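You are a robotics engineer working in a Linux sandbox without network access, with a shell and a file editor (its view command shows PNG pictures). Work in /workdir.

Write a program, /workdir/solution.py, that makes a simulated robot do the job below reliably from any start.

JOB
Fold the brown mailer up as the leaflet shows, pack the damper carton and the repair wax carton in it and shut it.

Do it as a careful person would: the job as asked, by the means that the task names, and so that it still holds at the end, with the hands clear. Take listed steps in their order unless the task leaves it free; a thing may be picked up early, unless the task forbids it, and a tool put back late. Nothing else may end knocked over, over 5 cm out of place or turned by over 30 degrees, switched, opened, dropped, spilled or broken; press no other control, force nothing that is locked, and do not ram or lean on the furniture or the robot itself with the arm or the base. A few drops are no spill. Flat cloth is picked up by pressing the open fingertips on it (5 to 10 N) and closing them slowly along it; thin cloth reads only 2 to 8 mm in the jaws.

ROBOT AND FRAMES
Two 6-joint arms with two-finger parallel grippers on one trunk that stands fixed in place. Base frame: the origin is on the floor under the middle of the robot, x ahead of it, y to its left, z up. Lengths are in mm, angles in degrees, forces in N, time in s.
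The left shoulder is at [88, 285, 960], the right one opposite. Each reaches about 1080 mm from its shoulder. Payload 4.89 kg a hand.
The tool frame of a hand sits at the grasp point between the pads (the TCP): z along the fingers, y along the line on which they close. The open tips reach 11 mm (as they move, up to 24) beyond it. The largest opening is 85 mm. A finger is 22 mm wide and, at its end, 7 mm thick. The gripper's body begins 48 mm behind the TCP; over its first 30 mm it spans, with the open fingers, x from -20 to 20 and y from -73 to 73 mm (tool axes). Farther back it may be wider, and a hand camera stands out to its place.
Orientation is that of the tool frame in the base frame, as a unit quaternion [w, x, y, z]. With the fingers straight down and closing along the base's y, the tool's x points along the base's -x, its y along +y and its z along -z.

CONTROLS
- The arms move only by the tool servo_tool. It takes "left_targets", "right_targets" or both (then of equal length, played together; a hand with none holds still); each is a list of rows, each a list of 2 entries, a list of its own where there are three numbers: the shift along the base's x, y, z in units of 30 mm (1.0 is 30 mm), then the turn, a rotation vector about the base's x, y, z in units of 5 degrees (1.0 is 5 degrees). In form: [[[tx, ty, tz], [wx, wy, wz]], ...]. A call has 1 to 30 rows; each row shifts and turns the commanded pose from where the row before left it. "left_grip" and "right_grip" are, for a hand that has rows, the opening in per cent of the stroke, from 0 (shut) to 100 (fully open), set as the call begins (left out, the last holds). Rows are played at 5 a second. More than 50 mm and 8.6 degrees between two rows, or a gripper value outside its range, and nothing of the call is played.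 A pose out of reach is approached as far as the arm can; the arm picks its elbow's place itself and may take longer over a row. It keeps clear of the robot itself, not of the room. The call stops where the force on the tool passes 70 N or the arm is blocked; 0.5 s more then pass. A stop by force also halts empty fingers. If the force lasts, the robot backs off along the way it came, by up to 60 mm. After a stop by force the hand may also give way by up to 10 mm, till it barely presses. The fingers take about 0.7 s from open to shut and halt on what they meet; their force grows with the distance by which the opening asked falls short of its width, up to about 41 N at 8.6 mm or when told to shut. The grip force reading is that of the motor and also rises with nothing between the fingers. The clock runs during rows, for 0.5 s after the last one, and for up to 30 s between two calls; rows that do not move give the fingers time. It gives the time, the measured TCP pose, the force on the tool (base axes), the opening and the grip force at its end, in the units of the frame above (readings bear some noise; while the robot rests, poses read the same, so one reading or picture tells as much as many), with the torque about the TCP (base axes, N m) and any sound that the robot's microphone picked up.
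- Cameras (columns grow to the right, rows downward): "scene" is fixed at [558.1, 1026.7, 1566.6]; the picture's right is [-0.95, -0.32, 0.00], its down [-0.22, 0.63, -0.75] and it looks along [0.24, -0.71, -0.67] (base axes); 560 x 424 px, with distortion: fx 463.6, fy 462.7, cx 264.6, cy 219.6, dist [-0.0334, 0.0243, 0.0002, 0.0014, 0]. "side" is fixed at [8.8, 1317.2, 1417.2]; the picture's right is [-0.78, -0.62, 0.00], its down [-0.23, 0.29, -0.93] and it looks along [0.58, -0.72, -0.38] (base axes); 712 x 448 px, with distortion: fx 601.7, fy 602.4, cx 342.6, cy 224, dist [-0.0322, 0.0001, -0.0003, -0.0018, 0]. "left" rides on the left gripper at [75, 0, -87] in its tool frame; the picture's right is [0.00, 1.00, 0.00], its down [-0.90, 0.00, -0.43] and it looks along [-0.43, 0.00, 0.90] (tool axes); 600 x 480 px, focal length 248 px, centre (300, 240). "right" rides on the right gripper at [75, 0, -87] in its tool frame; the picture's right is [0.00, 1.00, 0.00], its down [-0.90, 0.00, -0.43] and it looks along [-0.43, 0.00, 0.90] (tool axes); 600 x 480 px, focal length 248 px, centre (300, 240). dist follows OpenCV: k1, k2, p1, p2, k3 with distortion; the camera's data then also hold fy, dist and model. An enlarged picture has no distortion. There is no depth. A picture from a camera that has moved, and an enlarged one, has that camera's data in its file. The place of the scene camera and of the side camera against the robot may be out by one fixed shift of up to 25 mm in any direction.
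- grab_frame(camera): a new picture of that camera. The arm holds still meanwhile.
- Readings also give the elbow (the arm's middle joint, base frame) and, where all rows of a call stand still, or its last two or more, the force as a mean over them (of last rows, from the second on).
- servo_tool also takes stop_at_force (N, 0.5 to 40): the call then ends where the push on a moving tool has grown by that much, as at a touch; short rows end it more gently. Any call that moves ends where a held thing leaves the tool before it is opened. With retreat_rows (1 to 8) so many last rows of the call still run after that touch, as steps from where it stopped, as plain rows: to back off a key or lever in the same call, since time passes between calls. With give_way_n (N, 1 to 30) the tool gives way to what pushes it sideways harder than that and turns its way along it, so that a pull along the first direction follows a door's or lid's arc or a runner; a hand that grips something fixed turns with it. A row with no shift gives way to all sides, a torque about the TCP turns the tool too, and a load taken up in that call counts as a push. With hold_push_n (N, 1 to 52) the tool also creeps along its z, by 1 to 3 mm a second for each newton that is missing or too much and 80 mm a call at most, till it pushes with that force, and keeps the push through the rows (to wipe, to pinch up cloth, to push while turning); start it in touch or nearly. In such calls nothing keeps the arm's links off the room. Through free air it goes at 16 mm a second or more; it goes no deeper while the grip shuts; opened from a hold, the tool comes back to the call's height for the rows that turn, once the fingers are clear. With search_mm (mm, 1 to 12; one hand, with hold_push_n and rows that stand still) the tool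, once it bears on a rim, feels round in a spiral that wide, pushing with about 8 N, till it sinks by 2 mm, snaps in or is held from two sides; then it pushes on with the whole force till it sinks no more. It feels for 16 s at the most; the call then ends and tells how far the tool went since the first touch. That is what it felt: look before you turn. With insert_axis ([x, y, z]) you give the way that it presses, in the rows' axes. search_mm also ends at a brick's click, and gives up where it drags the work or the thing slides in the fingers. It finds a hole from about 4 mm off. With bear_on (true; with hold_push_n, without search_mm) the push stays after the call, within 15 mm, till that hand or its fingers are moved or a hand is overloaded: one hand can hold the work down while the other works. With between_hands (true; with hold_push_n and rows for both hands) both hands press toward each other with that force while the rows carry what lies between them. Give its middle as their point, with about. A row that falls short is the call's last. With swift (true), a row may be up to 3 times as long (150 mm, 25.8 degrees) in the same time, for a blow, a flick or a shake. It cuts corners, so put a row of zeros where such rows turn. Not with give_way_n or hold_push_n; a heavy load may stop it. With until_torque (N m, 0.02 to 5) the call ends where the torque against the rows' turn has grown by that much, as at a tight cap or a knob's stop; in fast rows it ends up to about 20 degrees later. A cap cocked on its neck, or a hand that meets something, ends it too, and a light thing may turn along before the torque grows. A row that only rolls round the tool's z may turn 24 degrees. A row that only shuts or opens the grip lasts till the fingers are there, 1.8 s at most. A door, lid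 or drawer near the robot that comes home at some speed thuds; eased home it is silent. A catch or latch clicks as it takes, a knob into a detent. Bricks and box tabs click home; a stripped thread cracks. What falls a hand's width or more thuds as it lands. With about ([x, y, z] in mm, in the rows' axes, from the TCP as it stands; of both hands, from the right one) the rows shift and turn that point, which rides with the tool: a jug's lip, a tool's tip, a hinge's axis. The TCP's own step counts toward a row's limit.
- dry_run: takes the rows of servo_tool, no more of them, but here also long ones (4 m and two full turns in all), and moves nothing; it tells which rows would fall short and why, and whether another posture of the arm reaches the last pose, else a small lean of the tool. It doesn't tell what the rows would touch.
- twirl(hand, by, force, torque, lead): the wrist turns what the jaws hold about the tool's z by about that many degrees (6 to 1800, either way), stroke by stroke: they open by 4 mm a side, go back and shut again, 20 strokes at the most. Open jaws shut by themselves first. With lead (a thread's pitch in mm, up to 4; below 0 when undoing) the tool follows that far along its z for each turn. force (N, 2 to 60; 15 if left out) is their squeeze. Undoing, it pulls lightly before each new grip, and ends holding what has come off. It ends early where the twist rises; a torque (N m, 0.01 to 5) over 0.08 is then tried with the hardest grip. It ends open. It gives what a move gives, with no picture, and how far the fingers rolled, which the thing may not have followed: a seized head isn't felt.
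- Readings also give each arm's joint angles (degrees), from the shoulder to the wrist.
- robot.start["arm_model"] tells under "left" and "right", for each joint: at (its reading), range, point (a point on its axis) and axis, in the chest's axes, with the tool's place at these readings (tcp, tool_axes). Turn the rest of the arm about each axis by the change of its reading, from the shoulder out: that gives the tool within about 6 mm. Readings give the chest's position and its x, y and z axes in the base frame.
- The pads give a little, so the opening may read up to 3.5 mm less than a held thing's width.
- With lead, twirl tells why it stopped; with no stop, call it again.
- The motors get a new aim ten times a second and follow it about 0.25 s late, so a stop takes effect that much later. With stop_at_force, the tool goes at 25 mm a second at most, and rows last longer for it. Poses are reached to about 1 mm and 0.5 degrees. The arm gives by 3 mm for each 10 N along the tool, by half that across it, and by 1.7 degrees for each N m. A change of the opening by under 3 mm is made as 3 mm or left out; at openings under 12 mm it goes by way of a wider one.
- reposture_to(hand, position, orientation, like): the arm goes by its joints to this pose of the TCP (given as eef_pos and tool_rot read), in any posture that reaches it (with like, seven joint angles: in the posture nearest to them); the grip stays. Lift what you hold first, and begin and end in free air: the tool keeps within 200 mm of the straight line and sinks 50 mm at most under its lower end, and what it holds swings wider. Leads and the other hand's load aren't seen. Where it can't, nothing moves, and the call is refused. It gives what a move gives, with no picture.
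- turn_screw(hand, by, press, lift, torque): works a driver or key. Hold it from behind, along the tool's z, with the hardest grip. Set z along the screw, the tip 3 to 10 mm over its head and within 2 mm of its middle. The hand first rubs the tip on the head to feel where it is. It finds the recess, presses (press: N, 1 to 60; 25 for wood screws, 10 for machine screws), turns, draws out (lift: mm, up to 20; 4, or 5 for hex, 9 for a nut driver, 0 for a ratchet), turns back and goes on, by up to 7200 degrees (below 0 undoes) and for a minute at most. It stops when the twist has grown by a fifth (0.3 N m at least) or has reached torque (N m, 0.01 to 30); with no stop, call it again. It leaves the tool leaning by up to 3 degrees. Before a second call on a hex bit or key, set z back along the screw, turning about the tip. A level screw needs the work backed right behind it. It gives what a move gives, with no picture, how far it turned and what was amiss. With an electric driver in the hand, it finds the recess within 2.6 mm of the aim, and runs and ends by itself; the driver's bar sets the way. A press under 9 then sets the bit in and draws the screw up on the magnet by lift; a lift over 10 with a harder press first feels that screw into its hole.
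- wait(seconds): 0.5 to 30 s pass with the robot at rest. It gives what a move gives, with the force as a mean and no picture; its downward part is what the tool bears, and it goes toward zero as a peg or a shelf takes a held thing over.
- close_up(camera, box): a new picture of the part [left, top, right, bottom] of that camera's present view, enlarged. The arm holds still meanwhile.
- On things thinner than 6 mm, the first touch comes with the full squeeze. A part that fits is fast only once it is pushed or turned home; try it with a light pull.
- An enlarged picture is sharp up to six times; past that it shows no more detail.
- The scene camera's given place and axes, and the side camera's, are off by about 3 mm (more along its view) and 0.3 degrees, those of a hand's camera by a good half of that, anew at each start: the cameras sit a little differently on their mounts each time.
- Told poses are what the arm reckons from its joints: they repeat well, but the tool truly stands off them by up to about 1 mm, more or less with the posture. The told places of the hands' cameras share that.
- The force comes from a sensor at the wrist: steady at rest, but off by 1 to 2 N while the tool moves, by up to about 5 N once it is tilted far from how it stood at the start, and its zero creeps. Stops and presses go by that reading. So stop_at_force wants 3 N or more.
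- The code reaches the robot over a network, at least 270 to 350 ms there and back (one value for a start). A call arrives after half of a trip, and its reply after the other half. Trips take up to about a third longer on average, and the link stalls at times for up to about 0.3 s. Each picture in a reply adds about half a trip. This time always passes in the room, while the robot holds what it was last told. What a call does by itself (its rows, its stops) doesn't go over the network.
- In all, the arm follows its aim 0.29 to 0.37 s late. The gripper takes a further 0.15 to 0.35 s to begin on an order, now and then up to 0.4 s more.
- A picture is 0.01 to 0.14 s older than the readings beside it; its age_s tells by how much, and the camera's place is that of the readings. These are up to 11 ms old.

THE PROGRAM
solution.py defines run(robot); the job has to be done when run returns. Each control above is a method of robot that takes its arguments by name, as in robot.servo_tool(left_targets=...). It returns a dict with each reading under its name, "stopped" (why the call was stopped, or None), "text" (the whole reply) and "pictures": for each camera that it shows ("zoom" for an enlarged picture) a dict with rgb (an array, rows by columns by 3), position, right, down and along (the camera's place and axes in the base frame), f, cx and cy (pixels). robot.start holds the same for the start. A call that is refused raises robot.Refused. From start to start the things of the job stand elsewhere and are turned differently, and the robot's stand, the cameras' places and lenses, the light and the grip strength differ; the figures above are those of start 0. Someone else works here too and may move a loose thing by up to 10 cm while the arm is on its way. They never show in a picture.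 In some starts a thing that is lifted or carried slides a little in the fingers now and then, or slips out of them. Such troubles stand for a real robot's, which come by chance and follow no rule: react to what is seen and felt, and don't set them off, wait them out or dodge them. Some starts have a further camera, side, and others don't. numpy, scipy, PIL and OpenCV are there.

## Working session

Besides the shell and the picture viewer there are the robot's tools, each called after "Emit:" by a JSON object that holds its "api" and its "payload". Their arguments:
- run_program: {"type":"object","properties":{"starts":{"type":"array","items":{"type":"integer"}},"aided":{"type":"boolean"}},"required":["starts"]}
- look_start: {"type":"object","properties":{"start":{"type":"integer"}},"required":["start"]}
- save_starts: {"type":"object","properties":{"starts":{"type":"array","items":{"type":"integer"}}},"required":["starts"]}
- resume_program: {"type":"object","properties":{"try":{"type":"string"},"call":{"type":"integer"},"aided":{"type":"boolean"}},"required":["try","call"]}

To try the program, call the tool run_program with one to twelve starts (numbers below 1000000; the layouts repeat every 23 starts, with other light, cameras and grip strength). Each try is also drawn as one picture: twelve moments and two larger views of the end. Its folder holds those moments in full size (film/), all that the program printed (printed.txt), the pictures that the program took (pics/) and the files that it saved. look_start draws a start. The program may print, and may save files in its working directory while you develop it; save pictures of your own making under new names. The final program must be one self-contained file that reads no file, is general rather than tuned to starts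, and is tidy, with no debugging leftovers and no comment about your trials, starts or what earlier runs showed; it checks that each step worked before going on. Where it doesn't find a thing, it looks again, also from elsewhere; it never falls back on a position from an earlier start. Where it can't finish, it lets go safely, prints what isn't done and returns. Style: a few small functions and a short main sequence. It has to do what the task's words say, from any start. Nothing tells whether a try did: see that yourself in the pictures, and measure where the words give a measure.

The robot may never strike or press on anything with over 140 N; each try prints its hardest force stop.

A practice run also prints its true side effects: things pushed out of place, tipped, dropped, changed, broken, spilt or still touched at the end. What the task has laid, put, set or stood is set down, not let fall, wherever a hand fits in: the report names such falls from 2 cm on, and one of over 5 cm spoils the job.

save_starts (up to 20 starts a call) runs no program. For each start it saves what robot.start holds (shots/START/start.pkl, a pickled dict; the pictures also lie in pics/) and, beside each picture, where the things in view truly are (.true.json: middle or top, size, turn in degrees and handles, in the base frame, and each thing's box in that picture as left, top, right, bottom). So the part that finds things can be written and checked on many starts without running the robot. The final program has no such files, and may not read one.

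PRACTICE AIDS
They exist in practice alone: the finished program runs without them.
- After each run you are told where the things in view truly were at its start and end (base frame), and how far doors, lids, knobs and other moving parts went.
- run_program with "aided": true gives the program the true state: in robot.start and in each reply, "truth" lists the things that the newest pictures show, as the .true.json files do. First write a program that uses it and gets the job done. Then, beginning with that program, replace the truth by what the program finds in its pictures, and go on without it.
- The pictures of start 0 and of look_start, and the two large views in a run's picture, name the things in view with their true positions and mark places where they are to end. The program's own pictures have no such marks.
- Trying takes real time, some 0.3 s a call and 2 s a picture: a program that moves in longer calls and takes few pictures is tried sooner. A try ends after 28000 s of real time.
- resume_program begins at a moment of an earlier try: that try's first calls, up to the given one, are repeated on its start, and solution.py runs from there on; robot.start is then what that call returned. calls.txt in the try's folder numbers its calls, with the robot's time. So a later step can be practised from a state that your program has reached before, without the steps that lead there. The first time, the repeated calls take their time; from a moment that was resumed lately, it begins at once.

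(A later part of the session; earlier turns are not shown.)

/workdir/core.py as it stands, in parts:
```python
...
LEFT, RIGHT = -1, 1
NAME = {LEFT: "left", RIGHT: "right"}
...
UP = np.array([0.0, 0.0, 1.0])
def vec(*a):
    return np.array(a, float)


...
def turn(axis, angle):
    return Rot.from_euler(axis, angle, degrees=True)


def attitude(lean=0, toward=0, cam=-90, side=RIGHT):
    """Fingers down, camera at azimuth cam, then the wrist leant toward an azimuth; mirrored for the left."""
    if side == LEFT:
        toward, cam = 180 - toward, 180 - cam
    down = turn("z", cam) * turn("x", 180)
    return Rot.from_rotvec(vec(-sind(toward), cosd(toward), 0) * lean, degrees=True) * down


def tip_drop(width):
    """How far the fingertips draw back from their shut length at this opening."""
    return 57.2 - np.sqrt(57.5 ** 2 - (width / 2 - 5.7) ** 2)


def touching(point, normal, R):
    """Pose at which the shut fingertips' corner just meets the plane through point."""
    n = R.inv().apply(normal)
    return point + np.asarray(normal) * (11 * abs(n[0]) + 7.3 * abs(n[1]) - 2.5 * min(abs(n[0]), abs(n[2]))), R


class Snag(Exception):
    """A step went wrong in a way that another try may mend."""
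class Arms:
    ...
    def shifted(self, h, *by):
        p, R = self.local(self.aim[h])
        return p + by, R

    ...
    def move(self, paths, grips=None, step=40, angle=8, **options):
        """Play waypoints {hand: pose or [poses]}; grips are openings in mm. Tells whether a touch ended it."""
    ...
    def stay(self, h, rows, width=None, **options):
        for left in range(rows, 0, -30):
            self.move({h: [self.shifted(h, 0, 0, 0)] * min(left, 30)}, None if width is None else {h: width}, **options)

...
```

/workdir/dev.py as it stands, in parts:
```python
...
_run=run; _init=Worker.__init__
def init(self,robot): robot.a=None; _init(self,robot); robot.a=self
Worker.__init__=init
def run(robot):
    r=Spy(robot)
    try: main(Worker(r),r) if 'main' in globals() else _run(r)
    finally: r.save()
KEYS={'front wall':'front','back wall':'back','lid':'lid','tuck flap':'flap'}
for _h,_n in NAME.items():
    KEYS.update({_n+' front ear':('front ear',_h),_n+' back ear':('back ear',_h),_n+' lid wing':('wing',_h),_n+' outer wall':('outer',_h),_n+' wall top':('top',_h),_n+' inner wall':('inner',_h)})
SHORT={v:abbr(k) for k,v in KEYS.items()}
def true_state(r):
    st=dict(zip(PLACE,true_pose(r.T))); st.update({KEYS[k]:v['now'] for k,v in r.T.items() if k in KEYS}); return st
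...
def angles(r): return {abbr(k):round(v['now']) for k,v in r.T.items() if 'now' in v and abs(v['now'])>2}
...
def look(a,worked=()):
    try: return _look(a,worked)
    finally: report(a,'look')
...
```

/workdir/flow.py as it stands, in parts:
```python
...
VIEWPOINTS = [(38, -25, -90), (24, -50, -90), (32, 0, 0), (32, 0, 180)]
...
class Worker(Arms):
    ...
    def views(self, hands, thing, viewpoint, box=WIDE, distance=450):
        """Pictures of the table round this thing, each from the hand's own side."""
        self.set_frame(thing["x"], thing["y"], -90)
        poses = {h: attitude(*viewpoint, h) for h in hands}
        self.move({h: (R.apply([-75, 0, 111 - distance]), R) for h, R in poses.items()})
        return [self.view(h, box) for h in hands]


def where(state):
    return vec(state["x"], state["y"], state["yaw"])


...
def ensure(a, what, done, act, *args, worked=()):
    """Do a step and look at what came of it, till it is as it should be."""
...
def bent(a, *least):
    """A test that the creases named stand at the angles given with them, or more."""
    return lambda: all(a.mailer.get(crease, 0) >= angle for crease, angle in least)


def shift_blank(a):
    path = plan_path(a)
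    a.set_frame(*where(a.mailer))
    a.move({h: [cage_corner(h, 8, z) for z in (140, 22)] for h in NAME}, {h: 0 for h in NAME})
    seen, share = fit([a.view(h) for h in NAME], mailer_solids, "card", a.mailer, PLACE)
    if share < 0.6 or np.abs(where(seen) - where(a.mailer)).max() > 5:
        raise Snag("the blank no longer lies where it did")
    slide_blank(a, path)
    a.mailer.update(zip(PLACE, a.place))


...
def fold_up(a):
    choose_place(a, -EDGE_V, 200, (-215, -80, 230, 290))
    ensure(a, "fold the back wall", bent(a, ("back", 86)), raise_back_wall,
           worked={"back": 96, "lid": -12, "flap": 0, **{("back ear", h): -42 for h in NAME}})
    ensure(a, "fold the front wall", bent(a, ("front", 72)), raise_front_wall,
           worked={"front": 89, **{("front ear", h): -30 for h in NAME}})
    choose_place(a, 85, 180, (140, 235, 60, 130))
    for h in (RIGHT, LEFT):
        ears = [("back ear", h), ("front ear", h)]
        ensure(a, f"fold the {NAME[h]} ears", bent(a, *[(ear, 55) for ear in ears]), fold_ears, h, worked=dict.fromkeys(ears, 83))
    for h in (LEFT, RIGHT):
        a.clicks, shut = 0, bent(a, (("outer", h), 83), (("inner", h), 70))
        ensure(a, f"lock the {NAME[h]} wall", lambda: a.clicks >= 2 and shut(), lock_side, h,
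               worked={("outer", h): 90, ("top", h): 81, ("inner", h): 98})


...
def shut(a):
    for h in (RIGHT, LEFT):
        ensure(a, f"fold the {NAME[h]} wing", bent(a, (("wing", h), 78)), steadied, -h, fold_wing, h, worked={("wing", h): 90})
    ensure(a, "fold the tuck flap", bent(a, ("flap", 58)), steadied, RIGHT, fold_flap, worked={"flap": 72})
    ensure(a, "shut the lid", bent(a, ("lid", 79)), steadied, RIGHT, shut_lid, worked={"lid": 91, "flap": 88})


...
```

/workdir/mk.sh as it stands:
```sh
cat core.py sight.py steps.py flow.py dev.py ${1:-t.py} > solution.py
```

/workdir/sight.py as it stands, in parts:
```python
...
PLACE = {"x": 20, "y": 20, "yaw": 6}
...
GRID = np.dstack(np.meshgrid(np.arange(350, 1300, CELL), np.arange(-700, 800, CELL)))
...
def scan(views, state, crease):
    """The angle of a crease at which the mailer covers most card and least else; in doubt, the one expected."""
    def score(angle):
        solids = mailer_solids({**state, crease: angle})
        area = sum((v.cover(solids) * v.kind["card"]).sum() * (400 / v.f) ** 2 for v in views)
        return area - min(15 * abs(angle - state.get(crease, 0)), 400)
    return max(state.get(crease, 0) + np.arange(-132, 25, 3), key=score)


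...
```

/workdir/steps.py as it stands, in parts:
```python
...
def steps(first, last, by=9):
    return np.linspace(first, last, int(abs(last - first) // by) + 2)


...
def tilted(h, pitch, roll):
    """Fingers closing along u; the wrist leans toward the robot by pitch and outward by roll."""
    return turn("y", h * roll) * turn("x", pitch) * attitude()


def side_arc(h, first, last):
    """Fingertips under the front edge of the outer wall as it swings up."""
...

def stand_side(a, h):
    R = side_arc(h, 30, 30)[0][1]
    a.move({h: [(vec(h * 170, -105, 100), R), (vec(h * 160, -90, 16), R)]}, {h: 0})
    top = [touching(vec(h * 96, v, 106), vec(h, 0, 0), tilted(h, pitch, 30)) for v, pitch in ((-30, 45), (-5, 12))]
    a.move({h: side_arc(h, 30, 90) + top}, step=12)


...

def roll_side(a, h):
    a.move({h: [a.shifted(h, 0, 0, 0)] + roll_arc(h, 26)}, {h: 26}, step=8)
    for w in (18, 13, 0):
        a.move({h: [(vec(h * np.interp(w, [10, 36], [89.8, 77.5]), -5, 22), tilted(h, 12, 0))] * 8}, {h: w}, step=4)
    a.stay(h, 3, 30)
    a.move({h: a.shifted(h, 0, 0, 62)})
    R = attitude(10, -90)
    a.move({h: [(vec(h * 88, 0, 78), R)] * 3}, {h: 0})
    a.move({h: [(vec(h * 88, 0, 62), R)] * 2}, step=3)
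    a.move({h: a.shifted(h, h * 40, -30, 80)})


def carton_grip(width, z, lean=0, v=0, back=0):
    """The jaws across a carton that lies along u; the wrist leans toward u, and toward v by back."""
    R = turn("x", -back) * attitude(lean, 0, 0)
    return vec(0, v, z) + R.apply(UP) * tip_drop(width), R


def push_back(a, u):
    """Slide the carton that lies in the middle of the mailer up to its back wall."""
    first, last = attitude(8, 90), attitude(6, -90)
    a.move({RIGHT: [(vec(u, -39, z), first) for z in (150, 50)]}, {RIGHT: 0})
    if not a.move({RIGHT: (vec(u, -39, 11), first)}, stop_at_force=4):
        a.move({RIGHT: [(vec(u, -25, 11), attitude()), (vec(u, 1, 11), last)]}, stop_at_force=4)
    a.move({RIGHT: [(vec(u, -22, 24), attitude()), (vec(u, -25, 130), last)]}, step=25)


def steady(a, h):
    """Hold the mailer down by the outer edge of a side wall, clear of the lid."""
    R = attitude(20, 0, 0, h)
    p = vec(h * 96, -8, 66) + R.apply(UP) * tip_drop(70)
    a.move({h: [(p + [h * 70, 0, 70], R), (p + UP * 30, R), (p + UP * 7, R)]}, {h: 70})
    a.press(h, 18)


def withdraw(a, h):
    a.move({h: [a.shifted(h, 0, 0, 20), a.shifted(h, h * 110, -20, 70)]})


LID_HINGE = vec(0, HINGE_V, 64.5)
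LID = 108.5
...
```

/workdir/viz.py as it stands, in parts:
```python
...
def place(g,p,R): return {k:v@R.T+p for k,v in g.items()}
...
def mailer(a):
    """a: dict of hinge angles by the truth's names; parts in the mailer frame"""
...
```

View /workdir/m.png

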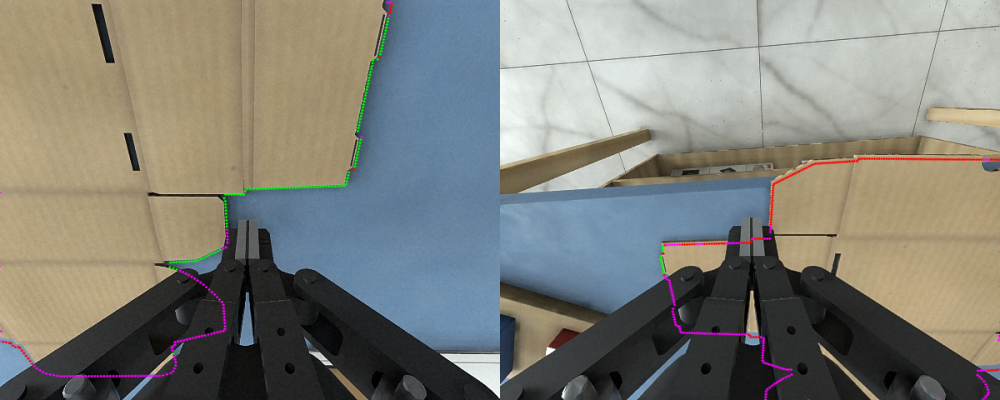

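```bash
cd /workdir; python3 - <<'E'
s=open('sight.py').read()
s=s.replace('''    return max(state.get(crease, 0) + np.arange(-132, 25, 3), key=score)''','''    return max(np.arange(state.get(crease, 0) + 24, -52 if "ear" in str(crease) else -25, -3), key=score)''')
open('sight.py','w').write(s)
s=open('steps.py').read()
old=s[s.index('def stand_side'):s.index('def carton_grip')]
new='''def roll_side(a, h):
    """Stand the side wall up; then the inner finger rolls the inner wall over, and the outer one comes down behind."""
    def pose(u, z, roll):
        R = tilted(h, 12, roll)
        return vec(h * u, -5, z) + turn("y", h * roll).apply([h * 13, 0, 0]) + R.apply(UP) * tip_drop(26), R
    R = side_arc(h, 30, 30)[0][1]
    a.move({h: [(vec(h * 170, -105, 100), R), (vec(h * 160, -90, 16), R)]}, {h: 0})
    top = [touching(vec(h * 96, v, 106), vec(h, 0, 0), tilted(h, pitch, 30)) for v, pitch in ((-30, 45), (-5, 12))]
    a.move({h: side_arc(h, 30, 90) + top}, step=12)
    inner_pad = [(86, 105, 30), (80, 94, 30), (78, 80, 30), (73.5, 66, 30), (71, 55, 20), (69.8, 38, 8), (69.5, 24, 0)]
    a.move({h: top[-1:] + [pose(*p) for p in inner_pad]}, {h: 26}, step=8)


def astride(h, angle, z, fork):
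    """The jaws over a side wall that stands at this angle, the outer pad behind it, z from its hinge."""
    swing, R = turn("y", h * (90 - angle)), tilted(h, 12, 0)
    tips = vec(h * (np.interp(fork, [10, 26, 44], [1.8, 2.5, 6]) - fork / 2), -5, z) + R.apply(UP) * tip_drop(fork)
    return vec(h * 93, 0, 0) + swing.apply(tips), swing * R


def retake_side(a, h, angle):
    """Take a side wall that has sprung back curled between the open jaws, and stand it up again."""
    a.move({h: [astride(h, angle, z, 44) for z in (160, 90)]}, {h: 44})
    a.move({h: [astride(h, t, 52, 44) for t in steps(angle, 90)] + [astride(h, 90, 42, 44)]}, step=8)
    a.move({h: [astride(h, 90, 38, 26)] * 4}, {h: 26}, step=4)


def tuck_side(a, h):
    """Pinch the inner wall up to the outer one, low down, then press its tabs into their slots."""
    a.move({h: astride(h, 90, 11, 26)}, step=5)
    for width in (18, 13, 0, 24, 0, 24, 0):
        a.move({h: [astride(h, 90, 11, max(width, 10))] * 8}, {h: width}, step=4)
        if width == 0 and a.width(h) < 12:
            break
    else:
        raise Snag("the inner wall doesn't come up to the outer one")
    a.stay(h, 3, 30)
    a.move({h: a.shifted(h, 0, 0, 73)})
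    R = attitude(10, -90)
    a.move({h: [(vec(h * 88, 0, 80), R)] * 5}, {h: 0})
    a.move({h: [(vec(h * 88, 0, 62), R)] * 2}, step=3)
    a.move({h: [a.shifted(h, 0, 0, 20), a.shifted(h, h * 40, -30, 80)]})


'''
s=s.replace(old,new)
open('steps.py','w').write(s)
s=open('flow.py').read()
s=s.replace('''    stand_side(a, h)
    roll_side(a, h)
''','''    if a.mailer.get(("top", h), 0) + a.mailer.get(("inner", h), 0) > 50:
        retake_side(a, h, min(a.mailer["outer", h], 90))
    else:
        roll_side(a, h)
    tuck_side(a, h)
''')
s=s.replace('if share < 0.6 or np.abs(where(seen) - where(a.mailer)).max() > 5:','if share < 0.3 or np.abs(where(seen) - where(a.mailer)).max() > 6:')
s=s.replace('("front ear", h): -30','("front ear", h): -18').replace('worked={"front": 89,','worked={"front": 86,')
open('flow.py','w').write(s)
s=open('dev.py').read()
s=s.replace("def init(self,robot): robot.a=None; _init(self,robot); robot.a=self","""def init(self,robot):
    robot.a=None
    if 'left' not in robot.start.get('pictures',{}) or 'right' not in robot.start['pictures']:
        robot.start=dict(robot.start); robot.start['pictures']={n:robot.grab_frame(camera=n)['pictures'][n] for n in('left','right')}
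    robot.start.setdefault('arm_model',{'right':{'point':[[60,-420,960]]}})
    _init(self,robot); robot.a=self
def resume(a,r,edge,place,**angles):
    a.edge=edge; a.place=vec(*place); a.room=np.full(GRID.shape[:2],99.); a.views(NAME,dict(x=place[0],y=place[1]),VIEWPOINTS[0])
    a.mailer={k:v for k,v in true_state(r).items() if k in PLACE or k in('back','lid') or abs(v)>3}; a.mailer.update({k:angles[v] for k,v in SHORT.items() if v in angles}); look(a)""")
open('dev.py','w').write(s)
E
cat > t.py <<'E'
def main(a,r):
    resume(a,r,579.3,(664,210,-90),fw=88,bw=87,l=-11,lfe=82,lbe=82,rfe=82,rbe=84,low=37,lwt=2,liw=98)
    for h in (LEFT, RIGHT):
        a.clicks, shut = 0, bent(a, (("outer", h), 83), (("inner", h), 70))
        ensure(a, f"lock the {NAME[h]} wall", lambda: a.clicks >= 2 and shut(), lock_side, h,
               worked={("outer", h): 90, ("top", h): 81, ("inner", h): 98})
E
sh mk.sh; python3 -c "import solution"; sed -n 158,163p runs/046_start1/calls.txt | cut -c1-100
```

```text
158 412.4 s servo_tool
159 414.6 s servo_tool
160 416.6 s servo_tool
161 420.1 s servo_tool
162 420.4 s close_up
163 421.0 s close_up
```

Emit:
{"api": "resume_program", "payload": {"try": "046_start1", "call": 160, "aided": true}}

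```text
start 1: the program crashed; ended at 520 s after 42 calls; force stops 0; side effects: sm mailer left side is still touched; sm mailer left inner is still touched; sm mailer lid is still touched; picture: runs/047_start1/film.png
truly, at the start (base frame, mm): brown mailer middle [758.0, 210.0, 741.0], turned -114.0 degrees; damper carton middle [665.0, -166.0, 761.0], turned -60.0 degrees; brown mailer inside top [762.0, 208.0, 743.0], turned -114.0 degrees; repair wax carton middle [734.0, -126.0, 760.0], turned -60.0 degrees; spares board middle [693.0, -150.0, 746.0], turned -60.0 degrees; brown mailer left front ear middle [726.0, 350.0, 741.0], turned to -0.0 degrees (shut 90.0, open 0.0); brown mailer front wall middle [678.0, 246.0, 741.0], turned to 0.0 degrees (shut 90.0, open 0.0); brown mailer left outer wall middle [809.0, 324.0, 741.0], turned to -0.0 degrees (shut 90.0, open 0.0); brown mailer left wall top middle [824.0, 356.0, 741.0], turned to 0.0 degrees (shut 90.0, open 0.0); brown mailer left inner wall middle [838.0, 387.0, 741.0], turned to 0.0 degrees (shut 90.0, open 0.0); brown mailer right inner wall middle [679.0, 33.0, 741.0], turned to 0.0 degrees (shut 90.0, open 0.0); brown mailer right wall top middle [693.0, 64.0, 741.0], turned to 0.0 degrees (shut 90.0, open 0.0); brown mailer right back ear middle [791.0, 70.0, 741.0], turned to 0.0 degrees (shut 90.0, open 0.0); brown mailer right outer wall middle [707.0, 96.0, 741.0], turned to -0.0 degrees (shut 90.0, open 0.0); brown mailer left back ear middle [884.0, 280.0, 741.0], turned to 0.0 degrees (shut 90.0, open 0.0); brown mailer right front ear middle [632.0, 140.0, 741.0], turned to -0.0 degrees (shut 90.0, open 0.0)
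truly, at the end (base frame, mm): brown mailer middle [667.0, 284.0, 943.0], turned -130.0 degrees; damper carton middle [665.0, -166.0, 761.0], turned -60.0 degrees; brown mailer inside top [666.0, 280.0, 944.0], turned -130.0 degrees; repair wax carton middle [734.0, -126.0, 760.0], turned -60.0 degrees; brown mailer left inner wall middle [662.0, 333.0, 1092.0], turned to 78.0 degrees (shut 90.0, open 0.0); brown mailer left wall top middle [693.0, 333.0, 1092.0], turned to 20.9 degrees (shut 90.0, open 0.0); brown mailer left outer wall middle [693.0, 322.0, 1059.0], turned to 11.4 degrees (shut 90.0, open 0.0); brown mailer left front ear middle [660.0, 349.0, 1027.0], turned to 76.7 degrees (shut 90.0, open 0.0); brown mailer left lid wing middle [690.0, 151.0, 1095.0], turned to 0.1 degrees (shut 90.0, open 0.0); brown mailer tuck flap middle [672.0, 41.0, 1022.0], turned to 0.3 degrees (shut 90.0, open 0.0); brown mailer lid middle [663.0, 120.0, 998.0], turned to -16.7 degrees (shut 90.0, open 0.0); brown mailer left back ear middle [662.0, 236.0, 1059.0], turned to 87.8 degrees (shut 90.0, open 0.0); brown mailer front wall middle [637.0, 343.0, 931.0], turned to 83.1 degrees (shut 90.0, open 0.0); brown mailer back wall middle [662.0, 201.0, 972.0], turned to 10.4 degrees (shut 90.0, open 0.0); brown mailer right lid wing middle [637.0, 87.0, 901.0], turned to 0.0 degrees (shut 90.0, open 0.0); brown mailer right back ear middle [616.0, 180.0, 890.0], turned to 83.1 degrees (shut 90.0, open 0.0)
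truly, parts that move: brown mailer left front ear turns from 90 (shut) to 0 (open) degrees: -0 at the start, -49.6 to 115.6 on the way, 76.7 at the end; brown mailer front wall turns from 90 (shut) to 0 (open) degrees: 0 at the start, -11.6 to 152.5 on the way, 83.1 at the end; brown mailer left outer wall turns from 90 (shut) to 0 (open) degrees: -0 at the start, -1 to 90.4 on the way, 11.4 at the end; brown mailer left wall top turns from 90 (shut) to 0 (open) degrees: 0 at the start, 0 to 98.9 on the way, 20.9 at the end; brown mailer left inner wall turns from 90 (shut) to 0 (open) degrees: 0 at the start, 0 to 88.8 on the way, 78 at the end; brown mailer right inner wall turns from 90 (shut) to 0 (open) degrees: 0 at the start, 0 to 7 on the way, 7 at the end; brown mailer right wall top turns from 90 (shut) to 0 (open) degrees: 0 at the start, 0 to 8.3 on the way, 8.3 at the end; brown mailer right back ear turns from 90 (shut) to 0 (open) degrees: 0 at the start, -78.9 to 110.9 on the way, 83.1 at the end
A snag, trying to lock the left wall: the inner wall doesn't come up to the outer one
Traceback (most recent call last):
  File "solution.py", line 1124, in run
    try: main(Worker(r),r) if 'main' in globals() else _run(r)
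         ~~~~^^^^^^^^^^^^^
  File "solution.py", line 1175, in main
    ensure(a, f"lock the {NAME[h]} wall", lambda: a.clicks >= 2 and shut(), lock_side, h,
    ~~~~~~^^^^^^^^^^^^^^^^^^^^^^^^^^^^^^^^^^^^^^^^^^^^^^^^^^^^^^^^^^^^^^^^^^^^^^^^^^^^^^^
  File "solution.py", line 832, in ensure
    look(a, worked)
    ~~~~^^^^^^^^^^^
  File "solution.py", line 1157, in look
    try: return _look(a,worked)
                ~~~~~^^^^^^^^^^
  File "solution.py", line 807, in look
    raise Unfinished("the mailer isn't seen in a shape that is known")
<run_path>.Unfinished: the mailer isn't seen in a shape that is known
```

```bash
cd /workdir; ls; wc -l core.py sight.py steps.py flow.py dev.py t.py
```

```text
chk.py
core.py
dev.py
flow.py
m.png
m2.png
mk.sh
mont.py
off.py
old
pics
rect.py
runs
shots
show.py
sight.py
solution.py
start0
steps.py
sum.sh
t.py
tr.sh
viz.py
  149 core.py
  207 sight.py
  341 steps.py
  362 flow.py
  111 dev.py
    6 t.py
 1176 total
```

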